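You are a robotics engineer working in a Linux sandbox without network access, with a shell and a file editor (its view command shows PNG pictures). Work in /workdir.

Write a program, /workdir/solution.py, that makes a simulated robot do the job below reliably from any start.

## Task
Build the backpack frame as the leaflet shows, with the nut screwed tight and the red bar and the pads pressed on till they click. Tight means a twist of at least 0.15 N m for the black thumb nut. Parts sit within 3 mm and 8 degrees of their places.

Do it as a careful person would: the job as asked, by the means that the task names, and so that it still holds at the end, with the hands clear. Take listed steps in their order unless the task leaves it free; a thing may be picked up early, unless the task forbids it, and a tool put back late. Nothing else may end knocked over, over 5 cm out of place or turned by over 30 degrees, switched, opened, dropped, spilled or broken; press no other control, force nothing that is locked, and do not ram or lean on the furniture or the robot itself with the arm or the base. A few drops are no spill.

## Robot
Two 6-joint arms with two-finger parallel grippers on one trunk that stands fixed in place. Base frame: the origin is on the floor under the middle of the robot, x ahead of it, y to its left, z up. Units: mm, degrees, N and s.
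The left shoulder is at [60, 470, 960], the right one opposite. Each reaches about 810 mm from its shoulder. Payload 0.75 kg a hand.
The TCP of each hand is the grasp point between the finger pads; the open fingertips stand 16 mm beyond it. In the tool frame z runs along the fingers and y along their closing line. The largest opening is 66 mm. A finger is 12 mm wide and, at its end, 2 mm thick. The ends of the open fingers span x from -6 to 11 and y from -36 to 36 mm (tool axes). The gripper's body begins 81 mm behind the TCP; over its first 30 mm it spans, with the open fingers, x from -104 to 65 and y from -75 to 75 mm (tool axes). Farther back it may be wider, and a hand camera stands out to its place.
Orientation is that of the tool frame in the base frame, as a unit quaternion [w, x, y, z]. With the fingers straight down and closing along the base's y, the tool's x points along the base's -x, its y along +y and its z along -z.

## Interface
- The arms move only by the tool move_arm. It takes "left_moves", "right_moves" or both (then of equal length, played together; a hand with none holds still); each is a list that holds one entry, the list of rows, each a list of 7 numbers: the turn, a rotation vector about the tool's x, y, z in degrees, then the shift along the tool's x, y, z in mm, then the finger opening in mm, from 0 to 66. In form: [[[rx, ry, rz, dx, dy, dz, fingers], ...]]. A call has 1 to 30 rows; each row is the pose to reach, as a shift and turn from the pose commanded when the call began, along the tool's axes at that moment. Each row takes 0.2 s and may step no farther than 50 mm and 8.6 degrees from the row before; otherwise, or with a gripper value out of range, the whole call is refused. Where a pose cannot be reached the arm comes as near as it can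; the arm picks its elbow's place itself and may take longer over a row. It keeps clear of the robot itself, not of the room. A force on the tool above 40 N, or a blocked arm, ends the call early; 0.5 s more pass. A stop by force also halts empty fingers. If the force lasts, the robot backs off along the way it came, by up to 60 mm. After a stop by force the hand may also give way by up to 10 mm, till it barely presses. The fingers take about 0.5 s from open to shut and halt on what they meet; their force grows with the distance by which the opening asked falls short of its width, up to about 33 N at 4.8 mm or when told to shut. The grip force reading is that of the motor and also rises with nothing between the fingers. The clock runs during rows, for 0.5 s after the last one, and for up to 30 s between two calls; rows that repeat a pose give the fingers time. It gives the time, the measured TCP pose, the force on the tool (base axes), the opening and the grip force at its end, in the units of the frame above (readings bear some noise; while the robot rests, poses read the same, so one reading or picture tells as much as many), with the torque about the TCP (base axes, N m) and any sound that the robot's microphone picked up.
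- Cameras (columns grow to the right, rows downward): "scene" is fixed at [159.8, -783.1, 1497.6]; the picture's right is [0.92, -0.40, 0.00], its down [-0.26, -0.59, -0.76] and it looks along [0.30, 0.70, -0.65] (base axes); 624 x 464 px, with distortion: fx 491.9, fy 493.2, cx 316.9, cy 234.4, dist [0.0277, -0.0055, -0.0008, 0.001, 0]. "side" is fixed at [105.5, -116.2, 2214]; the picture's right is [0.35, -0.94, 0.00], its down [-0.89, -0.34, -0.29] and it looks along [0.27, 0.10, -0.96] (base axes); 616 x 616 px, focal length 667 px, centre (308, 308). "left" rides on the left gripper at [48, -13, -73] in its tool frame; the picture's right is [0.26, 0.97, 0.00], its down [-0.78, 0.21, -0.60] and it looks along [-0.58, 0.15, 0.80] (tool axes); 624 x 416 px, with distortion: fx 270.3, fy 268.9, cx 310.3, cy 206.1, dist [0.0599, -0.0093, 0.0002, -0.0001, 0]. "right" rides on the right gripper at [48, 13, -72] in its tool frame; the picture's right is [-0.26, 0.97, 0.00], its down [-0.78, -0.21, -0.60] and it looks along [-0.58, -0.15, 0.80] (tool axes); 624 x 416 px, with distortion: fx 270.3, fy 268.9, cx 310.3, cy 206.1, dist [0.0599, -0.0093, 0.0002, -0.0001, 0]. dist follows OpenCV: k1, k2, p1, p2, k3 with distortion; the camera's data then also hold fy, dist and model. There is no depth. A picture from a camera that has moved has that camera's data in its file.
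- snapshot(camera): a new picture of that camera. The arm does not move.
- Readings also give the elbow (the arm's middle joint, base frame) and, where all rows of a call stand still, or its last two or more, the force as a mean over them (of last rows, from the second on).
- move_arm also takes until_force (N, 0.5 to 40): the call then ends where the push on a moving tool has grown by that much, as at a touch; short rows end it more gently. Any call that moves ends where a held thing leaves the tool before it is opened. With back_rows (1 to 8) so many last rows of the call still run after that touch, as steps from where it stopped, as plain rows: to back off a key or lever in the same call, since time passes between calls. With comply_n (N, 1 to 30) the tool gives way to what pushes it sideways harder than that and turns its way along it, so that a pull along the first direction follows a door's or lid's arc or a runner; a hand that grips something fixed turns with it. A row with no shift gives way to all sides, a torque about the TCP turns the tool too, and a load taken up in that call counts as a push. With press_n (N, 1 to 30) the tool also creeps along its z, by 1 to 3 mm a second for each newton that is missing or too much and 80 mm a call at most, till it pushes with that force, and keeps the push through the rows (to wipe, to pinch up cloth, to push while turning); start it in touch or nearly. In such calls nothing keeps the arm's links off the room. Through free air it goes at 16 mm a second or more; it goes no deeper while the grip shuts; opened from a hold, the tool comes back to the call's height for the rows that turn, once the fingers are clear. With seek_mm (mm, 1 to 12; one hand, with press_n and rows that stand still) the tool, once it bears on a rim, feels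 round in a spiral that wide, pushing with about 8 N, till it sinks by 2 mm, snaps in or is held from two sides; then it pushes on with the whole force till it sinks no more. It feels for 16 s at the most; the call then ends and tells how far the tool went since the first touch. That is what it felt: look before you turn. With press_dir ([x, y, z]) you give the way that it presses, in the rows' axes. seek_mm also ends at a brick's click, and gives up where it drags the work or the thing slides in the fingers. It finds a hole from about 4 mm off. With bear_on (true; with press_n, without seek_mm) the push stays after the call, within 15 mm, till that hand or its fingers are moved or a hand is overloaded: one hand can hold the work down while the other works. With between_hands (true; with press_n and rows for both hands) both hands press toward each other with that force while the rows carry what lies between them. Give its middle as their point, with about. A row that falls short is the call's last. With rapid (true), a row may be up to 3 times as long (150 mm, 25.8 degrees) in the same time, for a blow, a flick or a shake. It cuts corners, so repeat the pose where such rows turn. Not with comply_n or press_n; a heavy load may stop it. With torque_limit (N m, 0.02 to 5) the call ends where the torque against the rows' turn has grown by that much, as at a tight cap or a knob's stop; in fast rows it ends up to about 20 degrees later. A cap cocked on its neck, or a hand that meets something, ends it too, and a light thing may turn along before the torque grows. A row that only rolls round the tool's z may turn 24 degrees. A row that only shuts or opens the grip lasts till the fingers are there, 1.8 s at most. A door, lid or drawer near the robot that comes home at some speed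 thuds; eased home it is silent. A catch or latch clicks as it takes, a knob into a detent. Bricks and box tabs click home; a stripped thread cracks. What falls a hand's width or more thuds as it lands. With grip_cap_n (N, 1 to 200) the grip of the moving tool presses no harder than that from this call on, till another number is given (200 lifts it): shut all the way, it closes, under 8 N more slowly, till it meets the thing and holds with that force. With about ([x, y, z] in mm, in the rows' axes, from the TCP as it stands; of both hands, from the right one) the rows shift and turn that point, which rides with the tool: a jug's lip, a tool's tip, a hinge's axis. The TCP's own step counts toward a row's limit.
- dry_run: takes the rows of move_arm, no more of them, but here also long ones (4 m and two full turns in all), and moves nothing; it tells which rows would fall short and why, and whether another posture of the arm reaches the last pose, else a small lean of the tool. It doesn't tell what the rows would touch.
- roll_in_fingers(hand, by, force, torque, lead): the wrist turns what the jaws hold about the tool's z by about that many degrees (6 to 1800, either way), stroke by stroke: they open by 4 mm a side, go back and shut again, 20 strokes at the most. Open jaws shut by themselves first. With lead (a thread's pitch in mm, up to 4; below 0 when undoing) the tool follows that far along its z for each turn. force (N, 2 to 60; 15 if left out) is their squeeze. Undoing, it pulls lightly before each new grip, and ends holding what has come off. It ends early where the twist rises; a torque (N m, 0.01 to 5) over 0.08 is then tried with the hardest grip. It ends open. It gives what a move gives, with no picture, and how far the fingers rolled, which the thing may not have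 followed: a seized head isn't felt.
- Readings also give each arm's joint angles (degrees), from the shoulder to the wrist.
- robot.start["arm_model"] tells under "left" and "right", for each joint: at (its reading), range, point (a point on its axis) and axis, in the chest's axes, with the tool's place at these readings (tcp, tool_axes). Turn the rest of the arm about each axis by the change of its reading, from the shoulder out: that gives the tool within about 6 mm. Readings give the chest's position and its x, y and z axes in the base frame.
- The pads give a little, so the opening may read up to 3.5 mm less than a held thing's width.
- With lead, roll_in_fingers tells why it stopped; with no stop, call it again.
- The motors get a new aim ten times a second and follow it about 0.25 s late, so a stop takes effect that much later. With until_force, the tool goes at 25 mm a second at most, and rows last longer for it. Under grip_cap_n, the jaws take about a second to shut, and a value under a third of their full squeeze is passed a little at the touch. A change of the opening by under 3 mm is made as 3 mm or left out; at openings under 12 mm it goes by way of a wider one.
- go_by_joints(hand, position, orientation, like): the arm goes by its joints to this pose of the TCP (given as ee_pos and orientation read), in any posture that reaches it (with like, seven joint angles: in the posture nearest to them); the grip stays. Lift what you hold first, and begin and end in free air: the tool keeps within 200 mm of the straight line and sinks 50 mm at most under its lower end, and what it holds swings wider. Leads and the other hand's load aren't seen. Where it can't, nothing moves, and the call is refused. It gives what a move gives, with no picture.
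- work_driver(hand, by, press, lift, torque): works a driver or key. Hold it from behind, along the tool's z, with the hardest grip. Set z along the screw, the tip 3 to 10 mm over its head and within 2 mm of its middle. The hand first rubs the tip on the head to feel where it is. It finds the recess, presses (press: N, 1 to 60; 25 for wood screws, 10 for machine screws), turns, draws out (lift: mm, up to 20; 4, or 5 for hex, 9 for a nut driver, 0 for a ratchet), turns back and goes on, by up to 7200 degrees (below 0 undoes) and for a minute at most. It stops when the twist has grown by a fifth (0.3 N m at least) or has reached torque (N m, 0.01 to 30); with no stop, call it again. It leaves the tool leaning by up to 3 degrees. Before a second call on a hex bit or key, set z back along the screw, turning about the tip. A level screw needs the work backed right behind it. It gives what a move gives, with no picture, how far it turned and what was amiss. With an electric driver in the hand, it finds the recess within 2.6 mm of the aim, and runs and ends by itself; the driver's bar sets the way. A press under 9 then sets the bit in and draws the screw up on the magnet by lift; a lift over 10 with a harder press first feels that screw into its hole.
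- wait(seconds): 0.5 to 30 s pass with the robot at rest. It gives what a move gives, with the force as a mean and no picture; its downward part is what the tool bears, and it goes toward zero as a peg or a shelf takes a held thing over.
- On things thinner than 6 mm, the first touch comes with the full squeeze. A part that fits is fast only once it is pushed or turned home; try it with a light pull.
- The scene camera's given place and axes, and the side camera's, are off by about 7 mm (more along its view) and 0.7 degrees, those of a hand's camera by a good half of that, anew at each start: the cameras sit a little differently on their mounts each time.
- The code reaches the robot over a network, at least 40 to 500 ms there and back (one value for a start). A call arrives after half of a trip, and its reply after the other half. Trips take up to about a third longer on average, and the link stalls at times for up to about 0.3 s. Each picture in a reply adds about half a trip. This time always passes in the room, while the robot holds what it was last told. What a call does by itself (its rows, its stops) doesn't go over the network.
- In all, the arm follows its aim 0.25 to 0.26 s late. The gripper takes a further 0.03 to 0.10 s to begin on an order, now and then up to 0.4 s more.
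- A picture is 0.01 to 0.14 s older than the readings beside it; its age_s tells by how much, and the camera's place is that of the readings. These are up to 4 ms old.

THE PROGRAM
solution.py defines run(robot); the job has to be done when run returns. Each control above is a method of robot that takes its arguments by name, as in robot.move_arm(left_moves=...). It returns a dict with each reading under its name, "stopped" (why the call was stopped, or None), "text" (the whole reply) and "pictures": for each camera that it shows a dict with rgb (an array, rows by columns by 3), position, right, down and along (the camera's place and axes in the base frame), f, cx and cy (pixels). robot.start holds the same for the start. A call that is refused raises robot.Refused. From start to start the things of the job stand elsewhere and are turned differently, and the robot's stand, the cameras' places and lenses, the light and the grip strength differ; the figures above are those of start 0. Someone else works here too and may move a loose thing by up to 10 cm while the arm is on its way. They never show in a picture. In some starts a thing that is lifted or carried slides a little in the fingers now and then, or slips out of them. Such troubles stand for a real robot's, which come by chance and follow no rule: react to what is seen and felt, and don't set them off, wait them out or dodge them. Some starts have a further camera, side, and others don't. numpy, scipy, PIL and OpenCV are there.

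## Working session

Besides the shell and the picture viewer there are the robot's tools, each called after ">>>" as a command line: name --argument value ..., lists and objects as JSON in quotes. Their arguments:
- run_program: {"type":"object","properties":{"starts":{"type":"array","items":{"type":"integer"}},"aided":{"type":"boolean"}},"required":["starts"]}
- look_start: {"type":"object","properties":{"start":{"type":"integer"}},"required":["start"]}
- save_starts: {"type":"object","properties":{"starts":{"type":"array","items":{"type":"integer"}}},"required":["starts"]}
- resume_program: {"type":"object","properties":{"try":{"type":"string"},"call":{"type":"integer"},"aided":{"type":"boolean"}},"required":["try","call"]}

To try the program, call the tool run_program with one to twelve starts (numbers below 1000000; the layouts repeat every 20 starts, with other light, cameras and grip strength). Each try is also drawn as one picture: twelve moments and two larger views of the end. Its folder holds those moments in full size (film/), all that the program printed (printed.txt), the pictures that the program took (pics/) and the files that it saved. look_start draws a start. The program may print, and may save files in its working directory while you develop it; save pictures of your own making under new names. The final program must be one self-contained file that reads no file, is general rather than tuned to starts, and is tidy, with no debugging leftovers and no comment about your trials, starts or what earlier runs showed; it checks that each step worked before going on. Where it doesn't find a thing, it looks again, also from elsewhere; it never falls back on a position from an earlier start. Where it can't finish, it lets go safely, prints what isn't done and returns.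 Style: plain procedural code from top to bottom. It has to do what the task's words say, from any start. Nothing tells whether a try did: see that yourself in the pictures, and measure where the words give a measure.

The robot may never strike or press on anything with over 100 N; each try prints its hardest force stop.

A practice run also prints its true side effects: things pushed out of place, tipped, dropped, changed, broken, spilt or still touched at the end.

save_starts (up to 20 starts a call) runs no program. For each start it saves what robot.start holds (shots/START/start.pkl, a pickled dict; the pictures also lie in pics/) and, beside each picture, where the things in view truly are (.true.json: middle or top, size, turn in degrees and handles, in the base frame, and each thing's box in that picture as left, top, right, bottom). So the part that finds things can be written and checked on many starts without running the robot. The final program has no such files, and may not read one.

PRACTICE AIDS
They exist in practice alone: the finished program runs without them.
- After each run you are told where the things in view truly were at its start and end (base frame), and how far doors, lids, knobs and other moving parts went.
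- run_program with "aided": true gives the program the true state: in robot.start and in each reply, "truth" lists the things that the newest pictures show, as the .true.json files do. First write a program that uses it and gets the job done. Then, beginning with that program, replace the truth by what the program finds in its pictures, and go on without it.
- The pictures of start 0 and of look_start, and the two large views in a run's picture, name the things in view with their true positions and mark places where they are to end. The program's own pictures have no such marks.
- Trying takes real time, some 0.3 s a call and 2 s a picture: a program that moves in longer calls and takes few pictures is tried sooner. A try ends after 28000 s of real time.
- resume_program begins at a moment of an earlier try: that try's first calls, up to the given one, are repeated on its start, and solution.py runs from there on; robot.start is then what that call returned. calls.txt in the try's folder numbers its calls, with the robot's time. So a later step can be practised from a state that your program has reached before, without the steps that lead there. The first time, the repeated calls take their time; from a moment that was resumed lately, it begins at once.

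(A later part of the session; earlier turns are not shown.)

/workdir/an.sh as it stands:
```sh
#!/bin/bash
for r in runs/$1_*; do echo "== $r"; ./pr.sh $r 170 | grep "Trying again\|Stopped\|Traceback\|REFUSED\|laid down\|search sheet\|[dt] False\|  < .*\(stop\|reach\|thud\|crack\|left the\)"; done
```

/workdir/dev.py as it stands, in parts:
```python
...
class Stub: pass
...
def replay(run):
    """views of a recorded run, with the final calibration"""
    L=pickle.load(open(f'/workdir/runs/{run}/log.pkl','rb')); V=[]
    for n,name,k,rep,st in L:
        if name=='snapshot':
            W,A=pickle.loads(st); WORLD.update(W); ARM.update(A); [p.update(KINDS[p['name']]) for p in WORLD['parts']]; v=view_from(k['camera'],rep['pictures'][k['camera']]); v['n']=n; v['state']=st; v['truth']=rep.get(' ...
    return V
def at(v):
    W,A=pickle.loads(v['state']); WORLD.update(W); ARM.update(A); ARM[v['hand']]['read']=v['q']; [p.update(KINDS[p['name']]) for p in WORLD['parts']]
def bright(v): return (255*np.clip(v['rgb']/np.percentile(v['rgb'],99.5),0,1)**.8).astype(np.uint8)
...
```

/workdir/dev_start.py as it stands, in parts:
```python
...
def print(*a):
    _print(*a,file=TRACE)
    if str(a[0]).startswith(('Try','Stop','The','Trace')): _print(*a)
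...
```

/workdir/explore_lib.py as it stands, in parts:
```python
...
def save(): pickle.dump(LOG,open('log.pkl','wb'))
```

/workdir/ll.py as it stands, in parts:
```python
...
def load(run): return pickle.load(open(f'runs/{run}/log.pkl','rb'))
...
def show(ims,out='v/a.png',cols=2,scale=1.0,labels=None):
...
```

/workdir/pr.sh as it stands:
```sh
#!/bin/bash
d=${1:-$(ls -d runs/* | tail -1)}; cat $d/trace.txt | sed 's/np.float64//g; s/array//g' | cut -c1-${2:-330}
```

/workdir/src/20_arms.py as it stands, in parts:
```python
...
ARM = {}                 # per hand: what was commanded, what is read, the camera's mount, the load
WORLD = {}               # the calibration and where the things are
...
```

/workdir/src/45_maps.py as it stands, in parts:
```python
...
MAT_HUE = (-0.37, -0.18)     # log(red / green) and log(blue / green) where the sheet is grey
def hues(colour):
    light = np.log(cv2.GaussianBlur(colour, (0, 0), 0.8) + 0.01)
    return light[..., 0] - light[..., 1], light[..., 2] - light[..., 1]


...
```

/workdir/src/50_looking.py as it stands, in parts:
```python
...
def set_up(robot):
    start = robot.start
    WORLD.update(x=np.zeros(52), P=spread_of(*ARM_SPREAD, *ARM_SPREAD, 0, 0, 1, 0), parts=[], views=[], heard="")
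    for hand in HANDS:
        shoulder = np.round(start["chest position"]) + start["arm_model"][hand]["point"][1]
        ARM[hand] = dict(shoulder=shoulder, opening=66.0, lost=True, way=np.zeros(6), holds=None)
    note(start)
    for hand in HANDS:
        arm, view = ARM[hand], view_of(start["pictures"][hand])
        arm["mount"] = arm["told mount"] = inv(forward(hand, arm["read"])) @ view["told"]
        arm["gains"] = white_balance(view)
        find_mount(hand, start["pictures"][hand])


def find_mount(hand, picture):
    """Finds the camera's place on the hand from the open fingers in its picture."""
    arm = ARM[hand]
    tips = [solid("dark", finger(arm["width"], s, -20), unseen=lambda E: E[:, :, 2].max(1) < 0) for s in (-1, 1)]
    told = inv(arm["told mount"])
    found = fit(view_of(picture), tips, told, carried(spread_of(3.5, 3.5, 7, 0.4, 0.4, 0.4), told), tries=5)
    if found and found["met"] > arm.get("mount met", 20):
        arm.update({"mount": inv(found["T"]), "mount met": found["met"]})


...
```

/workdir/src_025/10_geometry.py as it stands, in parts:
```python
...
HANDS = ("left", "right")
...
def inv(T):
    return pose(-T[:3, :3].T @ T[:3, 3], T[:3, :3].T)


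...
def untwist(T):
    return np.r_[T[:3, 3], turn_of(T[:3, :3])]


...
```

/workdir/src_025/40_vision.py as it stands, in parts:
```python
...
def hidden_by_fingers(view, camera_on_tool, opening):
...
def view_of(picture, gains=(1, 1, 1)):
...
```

```bash
cd /workdir; ./an.sh 028; ./pr.sh runs/028_start23 220 | sed -n '/==== nut/,$p'; cat > t.py <<'E'
exec(open('dev.py').read())
V=replay('028_start34'); print([(v['n'],v['hand']) for v in V])
for v in V[:12]:
    at(v); print(v['n'],v['hand'],WORLD['x'][48:],'L',WORLD['x'][:6],ARM['left'].get('mount met'),untwist(inv(ARM['left']['told mount'])@ARM['left']['mount']),ARM['left']['gains'])
S=V[5:]
ll.show([bright(v) for v in S[:9]],labels=[v['n'] for v in S[:9]],cols=3,scale=.7)
E
python t.py
```

```text
== runs/028_start20
Trying again: the stay lies farther along than it seemed
Trying again: the stay missed its loop
   237 turned False  q5 140 tcp [-81.6   0.1  44.8]
   252 turned False  q5 139 tcp [-82.3  -0.3  41.6]
   264 turned False  q5 139 tcp [-81.3  -1.7  40.0]
   277 turned False  q5 139 tcp [-80.5  -2.6  39.8]
   294 turned False  q5 140 tcp [-80.3  -3.2  38.1]
   306 turned False  q5 140 tcp [-80.8  -1.5  37.8]
   323 turned False  q5 140 tcp [-81.4  -0.8  39.2]
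   346 turned False 0.04 0.03 0.00 0.02 0.04 q5 138 tcp [-80.6  -1.5  36.7]
Trying again: the shoulder pad did not click
== runs/028_start22
   211 turned False  q5 139 tcp [-81.1  -0.3  44.5]
   225 turned False  q5 139 tcp [-81.3  -1.0  42.4]
   237 turned False  q5 139 tcp [-81.1  -0.9  40.1]
   249 turned False  q5 139 tcp [-81.2  -0.8  39.4]
   263 turned False  q5 140 tcp [-81.5  -0.8  39.9]
   278 turned False  q5 139 tcp [-80.6  -1.4  37.8]
   290 turned False  q5 140 tcp [-81.8  -1.1  37.6]
   314 turned False 0.05 0.07 0.01 0.07 0.02 q5 139 tcp [-80.0  -2.1  37.1]
== runs/028_start23
Trying again: the bar is not where it was
   248 turned False  q5 139 tcp [-77.8   3.5  45.3]
Trying again: the nut is not on its seat
Stopped, as not found: nut. Not done: nut, lumbar pad, shoulder pad, shoulder pad.
== runs/028_start29
   < 104 move_arm ['stopped in row 8 (right hand): the held thing left the tool; the commanded pose is now the measured one'] w 66.0 0.0
Trying again: the stay slipped out of the fingers
   201 sheet False 52 0.46 [-0.1  1.7  0.6  0.0  0.0 -1.6] -> [ 410.5   46.3  743.3 -149.9] [405, 48, 755]/-149/0
Trying again: the sheet is not where it was
  search sheet
   248 turned False  q5 139 tcp [-81.8   0.1  45.7]
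   262 turned False  q5 139 tcp [-81.2  -0.2  42.2]
   279 turned False  q5 139 tcp [-80.3  -0.8  40.8]
   292 turned False  q5 139 tcp [-80.4  -1.9  38.0]
   307 turned False  q5 139 tcp [-80.5  -1.3  39.6]
   323 turned False  q5 139 tcp [-81.0  -0.4  39.8]
   336 turned False  q5 139 tcp [-80.4  -1.1  37.4]
   359 turned False 0.06 0.03 0.01 0.00 0.05 q5 140 tcp [-80.3  -1.3  37.6]
== runs/028_start30
   220 turned False  q5 139 tcp [-80.6  -0.6  44.1]
   233 turned False  q5 140 tcp [-78.6  -2.4  41.1]
   246 turned False  q5 140 tcp [-81.2   0.1  42.3]
   258 turned False  q5 139 tcp [-80.1  -1.2  39.9]
   270 turned False  q5 139 tcp [-79.9  -0.7  38.6]
   284 turned False  q5 140 tcp [-80.1  -1.2  37.8]
   297 turned False  q5 139 tcp [-79.9  -1.6  37.4]
   322 turned False 0.11 0.02 0.08 0.04 0.06 q5 138 tcp [-79.9  -1.1  37.1]
== runs/028_start32
Trying again: the stay lies farther along than it seemed
Trying again: the stay lies farther along than it seemed
   236 turned False  q5 139 tcp [-80.2  -0.7  43.8]
   248 turned False  q5 139 tcp [-79.5  -1.7  40.4]
   262 turned False  q5 139 tcp [-80.2  -1.2  41.4]
   275 turned False  q5 139 tcp [-80.7  -0.9  39.2]
   287 turned False  q5 139 tcp [-79.9  -1.4  37.9]
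   303 turned False  q5 139 tcp [-79.7  -0.9  37.5]
   318 turned False  q5 139 tcp [-80.0  -1.4  37.4]
   343 turned False 0.03 0.01 0.04 0.03 -0.04 q5 140 tcp [-81.3  -0.8  37.7]
== runs/028_start34
Stopped, as not found: bar, plate, lumbar pad, shoulder pad, nut. Not done: stay, stay, bar, plate, nut, lumbar pad, shoulder pad, shoulder pad.
== runs/028_start36
Trying again: the stay is not home in its pocket
Trying again: the plate did not drop over its key
   289 turned False  q5 139 tcp [-80.4  -1.4  44.2]
   308 turned False  q5 139 tcp [-80.7  -1.7  40.8]
   322 turned False  q5 139 tcp [-79.5  -2.0  40.4]
   340 turned False  q5 139 tcp [-80.4  -0.4  41.1]
   356 turned False  q5 139 tcp [-79.3  -2.0  38.4]
   375 turned False  q5 139 tcp [-80.0  -2.3  36.4]
   388 turned False  q5 139 tcp [-80.9  -1.2  37.3]
   414 turned False 0.07 0.08 0.07 0.08 0.04 q5 140 tcp [-79.6  -1.0  39.1]
==== nut
checkpoint job4 219 t 425.4
   222 again nut 49 1.00 [-1.4 -1.1  0.8 -1.8 -1.2 -0.0] 1.9 [ 502.2  246.8  748.6]/0.0/0.2 | [496, 251, 754]/126/0
   225 grip miss [ 1.5  1.1  0.2] open 41 lean 0 w 24.1 q5 2
   227 held True 38 0.93 [-0.3 -0.2 -0.4 -1.1  2.8 -0.0] X [ 2.2 -0.2 18.5] [-2.6  1.1] w 24.1 | [495, 250, 795]/125/0
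   229 sheet True 127 0.93 [ 0.6 -0.5  0.0 -0.0 -0.1  0.1] -> [ 413.9   90.9  743.2 -172.2] [409, 95, 755]/-172/0
   229 held True 39 0.93 [ 0.1  0.1 -0.1  0.6 -1.1  0.0] X [ 2.1 -0.1 18.6] [-1.5  0.5] w 24.1 | [489, 106, 795]/-17/0
      off [ 1.0 -0.2 26.6 -0.5  1.2  0.2]
   238 sheet True 124 0.95 [ 1.2 -1.3 -0.1 -0.1 -0.0  0.3] -> [ 412.9   91.9  743.3 -171.9] [407, 96, 755]/-172/0
   238 held True 31 0.84 [-0.3 -0.2  0.2 -0.0  0.6 -0.0] X [ 2.4 -0.3 18.4] [-2.2  0.6] w 24.1 | [489, 106, 780]/-125/0
      off [-1.6 -1.5 12.0 -0.7  2.0 -0.4]
   244 lowered [-0.2 -0.8  9.2 -0.5  2.2 -0.1] F [ 3.9 -4.2  9.1] q5 -121
   248 turned False  q5 139 tcp [-77.8   3.5  45.3]
   252 sheet True 155 0.93 [-3.5 -2.0 -0.1 -0.1 -0.0  0.1] -> [ 416.0   94.3  743.3 -171.8] [410, 98, 755]/-172/0
Trying again: the nut is not on its seat
Stopped, as not found: nut. Not done: nut, lumbar pad, shoulder pad, shoulder pad.
[(5, 'right'), (7, 'right'), (9, 'right'), (11, 'right'), (13, 'right'), (16, 'left'), (18, 'left'), (20, 'left'), (22, 'left'), (24, 'left'), (26, 'left'), (29, 'left'), (31, 'left'), (33, 'left'), (35, 'left'), (37, 'left'), (39, 'left'), (41, 'left'), (43, 'left'), (45, 'left'), (47, 'left'), (49, 'left'), (51, 'left'), (53, 'left'), (55, 'left'), (57, 'left'), (59, 'left'), (61, 'left'), (63, 'left'), (65, 'left'), (67, 'left'), (70, 'left')]
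5 right [568.45  33.55 743.00 -88.75] L [ 0.00  0.00  0.00  0.00  0.00  0.00] 93.69632036624326 [ 0.04 -3.73  9.56 -0.34  0.10 -0.06] [ 1.00  1.00  1.00]
7 right [569.88  33.91 742.95 -89.96] L [ 0.00  0.00  0.00  0.00  0.00  0.00] 93.69632036624326 [ 0.04 -3.73  9.56 -0.34  0.10 -0.06] [ 1.00  1.00  1.00]
9 right [569.34  33.52 742.99 -89.91] L [ 0.00  0.00  0.00  0.00  0.00  0.00] 93.69632036624326 [ 0.04 -3.73  9.56 -0.34  0.10 -0.06] [ 1.00  1.00  1.00]
11 right [570.11  33.10 743.17 -89.89] L [ 0.00  0.00  0.00  0.00  0.00  0.00] 93.69632036624326 [ 0.04 -3.73  9.56 -0.34  0.10 -0.06] [ 1.00  1.00  1.00]
13 right [569.57  33.54 743.28 -89.74] L [ 0.00  0.00  0.00  0.00  0.00  0.00] 93.69632036624326 [ 0.04 -3.73  9.56 -0.34  0.10 -0.06] [ 1.00  1.00  1.00]
16 left [569.71  33.31 743.28 -89.81] L [ 0.00  0.00  0.00  0.00  0.00  0.00] 93.69632036624326 [ 0.04 -3.73  9.56 -0.34  0.10 -0.06] [ 1.00  1.00  1.00]
18 left [562.97  39.41 743.21 -89.10] L [ 0.22  0.06  0.26 -1.35  2.93  1.16] 115.03024883943914 [ 0.05 -3.73  9.61 -0.31  0.08 -0.09] [ 1.00  1.00  1.00]
20 left [563.56  37.94 743.13 -89.24] L [ 0.65  0.38 -0.21 -2.19  3.31  1.80] 115.03024883943914 [ 0.05 -3.73  9.61 -0.31  0.08 -0.09] [ 1.00  1.00  1.00]
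22 left [563.56  37.94 743.13 -89.24] L [ 0.65  0.38 -0.21 -2.19  3.31  1.80] 115.03024883943914 [ 0.05 -3.73  9.61 -0.31  0.08 -0.09] [ 1.00  1.00  1.00]
24 left [564.42  37.35 742.46 -89.34] L [ 1.29  0.54  1.55 -3.74  1.56  2.60] 115.03024883943914 [ 0.05 -3.73  9.61 -0.31  0.08 -0.09] [ 1.00  1.00  1.00]
26 left [565.81  35.83 742.17 -89.53] L [ 1.30  0.88  1.24 -3.67  1.54  2.81] 115.03024883943914 [ 0.05 -3.73  9.61 -0.31  0.08 -0.09] [ 1.00  1.00  1.00]
29 left [565.89  36.19 742.33 -89.50] L [ 1.37  0.83  1.27 -3.70  1.63  2.85] 115.03024883943914 [ 0.05 -3.73  9.61 -0.31  0.08 -0.09] [ 1.00  1.00  1.00]
```

View /workdir/v/a.png

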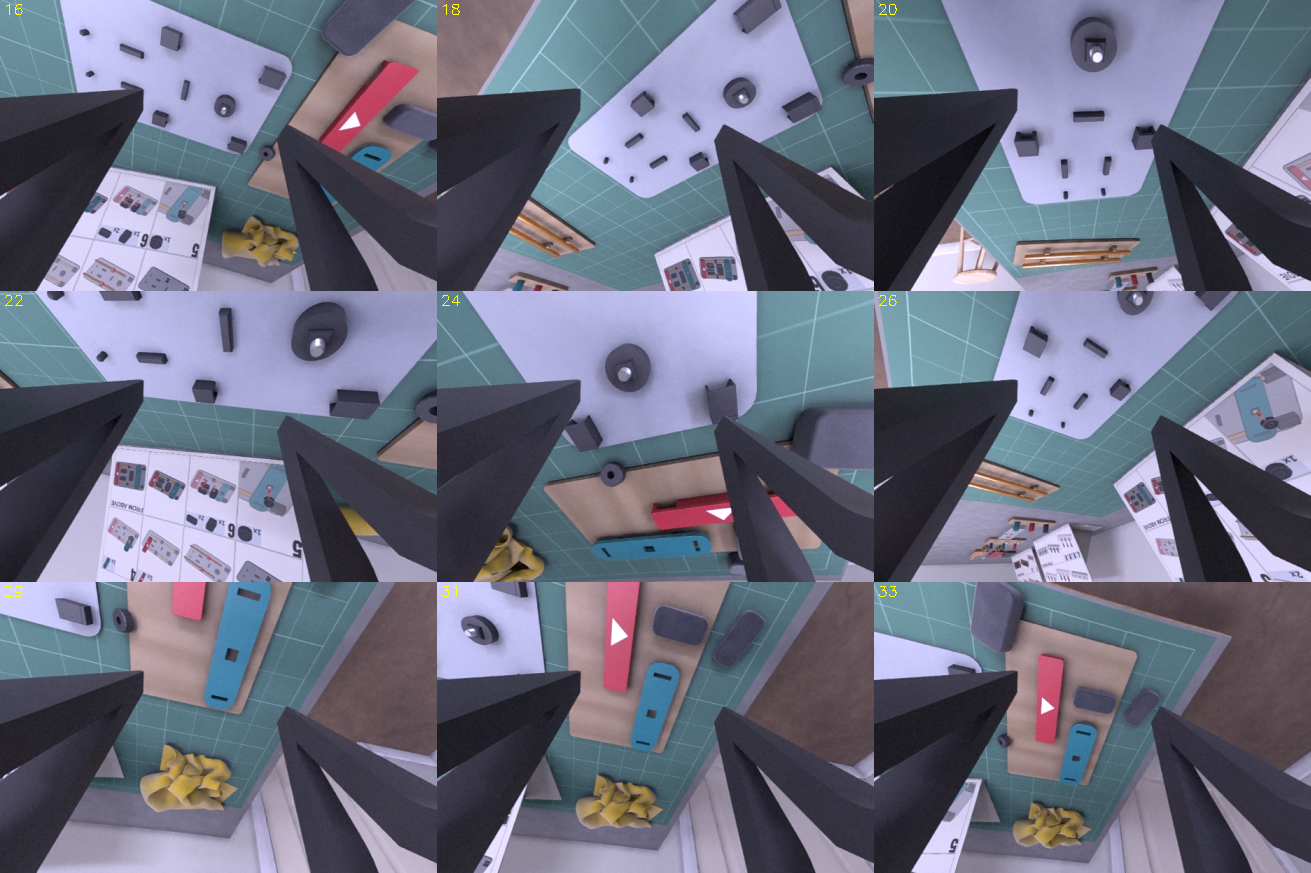

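>>> save_starts --starts '[100,101,102,103,104,105,106,107,108,109,110,111,112,113,114,115,116,117,118,119]'

```text
shots/100: start.pkl, pics/000_scene.true.json, pics/000_right.true.json, pics/000_left.true.json, pics/000_side.true.json
shots/101: start.pkl, pics/000_scene.true.json, pics/000_right.true.json, pics/000_left.true.json, pics/000_side.true.json
shots/102: start.pkl, pics/000_scene.true.json, pics/000_right.true.json, pics/000_left.true.json, pics/000_side.true.json
shots/103: start.pkl, pics/000_scene.true.json, pics/000_right.true.json, pics/000_left.true.json, pics/000_side.true.json
shots/104: start.pkl, pics/000_scene.true.json, pics/000_right.true.json, pics/000_left.true.json, pics/000_side.true.json
shots/105: start.pkl, pics/000_scene.true.json, pics/000_right.true.json, pics/000_left.true.json, pics/000_side.true.json
shots/106: start.pkl, pics/000_scene.true.json, pics/000_right.true.json, pics/000_left.true.json, pics/000_side.true.json
shots/107: start.pkl, pics/000_scene.true.json, pics/000_right.true.json, pics/000_left.true.json, pics/000_side.true.json
shots/108: start.pkl, pics/000_scene.true.json, pics/000_right.true.json, pics/000_left.true.json, pics/000_side.true.json
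shots/109: start.pkl, pics/000_scene.true.json, pics/000_right.true.json, pics/000_left.true.json, pics/000_side.true.json
shots/110: start.pkl, pics/000_scene.true.json, pics/000_right.true.json, pics/000_left.true.json, pics/000_side.true.json
shots/111: start.pkl, pics/000_scene.true.json, pics/000_right.true.json, pics/000_left.true.json, pics/000_side.true.json
shots/112: start.pkl, pics/000_scene.true.json, pics/000_right.true.json, pics/000_left.true.json, pics/000_side.true.json
shots/113: start.pkl, pics/000_scene.true.json, pics/000_right.true.json, pics/000_left.true.json, pics/000_side.true.json
shots/114: start.pkl, pics/000_scene.true.json, pics/000_right.true.json, pics/000_left.true.json, pics/000_side.true.json
shots/115: start.pkl, pics/000_scene.true.json, pics/000_right.true.json, pics/000_left.true.json, pics/000_side.true.json
shots/116: start.pkl, pics/000_scene.true.json, pics/000_right.true.json, pics/000_left.true.json, pics/000_side.true.json
shots/117: start.pkl, pics/000_scene.true.json, pics/000_right.true.json, pics/000_left.true.json, pics/000_side.true.json
shots/118: start.pkl, pics/000_scene.true.json, pics/000_right.true.json, pics/000_left.true.json, pics/000_side.true.json
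shots/119: start.pkl, pics/000_scene.true.json, pics/000_right.true.json, pics/000_left.true.json, pics/000_side.true.json
```

>>> save_starts --starts '[120,121,122,123,124,125,126,127,128,129,130,131,132,133,134,135,136,137,138,139]'

```text
shots/120: start.pkl, pics/000_scene.true.json, pics/000_right.true.json, pics/000_left.true.json, pics/000_side.true.json
shots/121: start.pkl, pics/000_scene.true.json, pics/000_right.true.json, pics/000_left.true.json, pics/000_side.true.json
shots/122: start.pkl, pics/000_scene.true.json, pics/000_right.true.json, pics/000_left.true.json, pics/000_side.true.json
shots/123: start.pkl, pics/000_scene.true.json, pics/000_right.true.json, pics/000_left.true.json, pics/000_side.true.json
shots/124: start.pkl, pics/000_scene.true.json, pics/000_right.true.json, pics/000_left.true.json, pics/000_side.true.json
shots/125: start.pkl, pics/000_scene.true.json, pics/000_right.true.json, pics/000_left.true.json, pics/000_side.true.json
shots/126: start.pkl, pics/000_scene.true.json, pics/000_right.true.json, pics/000_left.true.json, pics/000_side.true.json
shots/127: start.pkl, pics/000_scene.true.json, pics/000_right.true.json, pics/000_left.true.json, pics/000_side.true.json
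shots/128: start.pkl, pics/000_scene.true.json, pics/000_right.true.json, pics/000_left.true.json, pics/000_side.true.json
shots/129: start.pkl, pics/000_scene.true.json, pics/000_right.true.json, pics/000_left.true.json, pics/000_side.true.json
shots/130: start.pkl, pics/000_scene.true.json, pics/000_right.true.json, pics/000_left.true.json, pics/000_side.true.json
shots/131: start.pkl, pics/000_scene.true.json, pics/000_right.true.json, pics/000_left.true.json, pics/000_side.true.json
shots/132: start.pkl, pics/000_scene.true.json, pics/000_right.true.json, pics/000_left.true.json, pics/000_side.true.json
shots/133: start.pkl, pics/000_scene.true.json, pics/000_right.true.json, pics/000_left.true.json, pics/000_side.true.json
shots/134: start.pkl, pics/000_scene.true.json, pics/000_right.true.json, pics/000_left.true.json, pics/000_side.true.json
shots/135: start.pkl, pics/000_scene.true.json, pics/000_right.true.json, pics/000_left.true.json, pics/000_side.true.json
shots/136: start.pkl, pics/000_scene.true.json, pics/000_right.true.json, pics/000_left.true.json, pics/000_side.true.json
shots/137: start.pkl, pics/000_scene.true.json, pics/000_right.true.json, pics/000_left.true.json, pics/000_side.true.json
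shots/138: start.pkl, pics/000_scene.true.json, pics/000_right.true.json, pics/000_left.true.json, pics/000_side.true.json
shots/139: start.pkl, pics/000_scene.true.json, pics/000_right.true.json, pics/000_left.true.json, pics/000_side.true.json
```

>>> save_starts --starts '[140,141,142,143,144,145,146,147,148,149,150,151,152,153,154,155,156,157,158,34]'

```text
shots/140: start.pkl, pics/000_scene.true.json, pics/000_right.true.json, pics/000_left.true.json, pics/000_side.true.json
shots/141: start.pkl, pics/000_scene.true.json, pics/000_right.true.json, pics/000_left.true.json, pics/000_side.true.json
shots/142: start.pkl, pics/000_scene.true.json, pics/000_right.true.json, pics/000_left.true.json, pics/000_side.true.json
shots/143: start.pkl, pics/000_scene.true.json, pics/000_right.true.json, pics/000_left.true.json, pics/000_side.true.json
shots/144: start.pkl, pics/000_scene.true.json, pics/000_right.true.json, pics/000_left.true.json, pics/000_side.true.json
shots/145: start.pkl, pics/000_scene.true.json, pics/000_right.true.json, pics/000_left.true.json, pics/000_side.true.json
shots/146: start.pkl, pics/000_scene.true.json, pics/000_right.true.json, pics/000_left.true.json, pics/000_side.true.json
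shots/147: start.pkl, pics/000_scene.true.json, pics/000_right.true.json, pics/000_left.true.json, pics/000_side.true.json
shots/148: start.pkl, pics/000_scene.true.json, pics/000_right.true.json, pics/000_left.true.json, pics/000_side.true.json
shots/149: start.pkl, pics/000_scene.true.json, pics/000_right.true.json, pics/000_left.true.json, pics/000_side.true.json
shots/150: start.pkl, pics/000_scene.true.json, pics/000_right.true.json, pics/000_left.true.json, pics/000_side.true.json
shots/151: start.pkl, pics/000_scene.true.json, pics/000_right.true.json, pics/000_left.true.json, pics/000_side.true.json
shots/152: start.pkl, pics/000_scene.true.json, pics/000_right.true.json, pics/000_left.true.json, pics/000_side.true.json
shots/153: start.pkl, pics/000_scene.true.json, pics/000_right.true.json, pics/000_left.true.json, pics/000_side.true.json
shots/154: start.pkl, pics/000_scene.true.json, pics/000_right.true.json, pics/000_left.true.json, pics/000_side.true.json
shots/155: start.pkl, pics/000_scene.true.json, pics/000_right.true.json, pics/000_left.true.json, pics/000_side.true.json
shots/156: start.pkl, pics/000_scene.true.json, pics/000_right.true.json, pics/000_left.true.json, pics/000_side.true.json
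shots/157: start.pkl, pics/000_scene.true.json, pics/000_right.true.json, pics/000_left.true.json, pics/000_side.true.json
shots/158: start.pkl, pics/000_scene.true.json, pics/000_right.true.json, pics/000_left.true.json, pics/000_side.true.json
shots/34: start.pkl, pics/000_scene.true.json, pics/000_right.true.json, pics/000_left.true.json, pics/000_side.true.json
```

```bash
cd /workdir && cat > t.py <<'E'
exec(open('dev.py').read())
import os
rows=[];ims=[]
for n in sorted(int(x) for x in os.listdir('shots')):
    r=Stub(); r.start=pickle.load(open(f'shots/{n}/start.pkl','rb')); set_up(r)
    for h in HANDS:
        v=view_of(r.start['pictures'][h]); a,b=hues(v['colour']); L=v['colour'].mean(2)
        fing=hidden_by_fingers(v,ARM[h]['mount'],66); fing=cv2.erode(np.uint8(fing),np.ones((15,15)))>0; fing&=L<0.45
        fa,fb=np.median(a[fing]),np.median(b[fing])
        green=(a<fa-0.2)&(a>fa-0.6)&(b<fb-0.05)&(b>fb-0.4)&(L>0.25)
        rows.append((n,h=='left',fa,fb,np.median(a[green]),np.median(b[green]),green.sum(),*np.log(ARM[h]['gains'])[[0,2]],ARM[h].get('mount met',0),v['rgb'].mean(),(v['rgb']>=254).any(2).mean()))
R=np.array(rows); np.save('hue.npy',R)
print(np.percentile(R[:,2:],[0,5,50,95,100],axis=0))
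print('mat-finger',np.percentile(R[:,4:6]-R[:,2:4],[0,5,50,95,100],axis=0))
err=np.abs(R[:,4:6]+R[:,7:9]-MAT_HUE).max(1); print(R[err>0.03])
print(R[np.argsort(R[:,6])[:6]])
E
python t.py
```

```text
[[   -0.10    -0.18    -0.48    -0.24 21683.00    -0.09    -0.15    72.07    55.97     0.00]
 [   -0.05    -0.11    -0.44    -0.20 29509.75    -0.05    -0.11    80.36    72.72     0.00]
 [    0.01    -0.04    -0.38    -0.13 52021.50     0.01    -0.05    95.87    92.74     0.00]
 [    0.09     0.04    -0.32    -0.07 87019.25     0.07     0.02   108.05   119.79     0.04]
 [    0.14     0.26    -0.28     0.12 94963.00     0.11     0.06   115.79   129.64     0.07]]
mat-finger [[-0.45 -0.14]
 [-0.42 -0.11]
 [-0.40 -0.09]
 [-0.38 -0.07]
 [-0.36 -0.06]]
[[   34.00     1.00     0.05     0.26    -0.37     0.12 41451.00     0.00     0.00    93.70    76.09     0.00]]
[[  108.00     0.00     0.12    -0.13    -0.34    -0.19 21683.00    -0.04     0.00    96.35    55.97     0.00]
 [  111.00     1.00     0.04    -0.11    -0.36    -0.19 24284.00    -0.01     0.01    84.14    97.40     0.01]
 [    7.00     1.00     0.02    -0.08    -0.40    -0.17 26373.00     0.03    -0.02    88.18    77.32     0.00]
 [  127.00     1.00     0.02    -0.05    -0.40    -0.14 27704.00     0.02    -0.04   104.40    60.74     0.00]
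 [  137.00     1.00    -0.00     0.02    -0.40    -0.07 27927.00     0.03    -0.11    72.07    89.90     0.00]
 [  148.00     1.00     0.03    -0.04    -0.37    -0.13 28565.00    -0.01    -0.05    73.05   106.04     0.00]]
```

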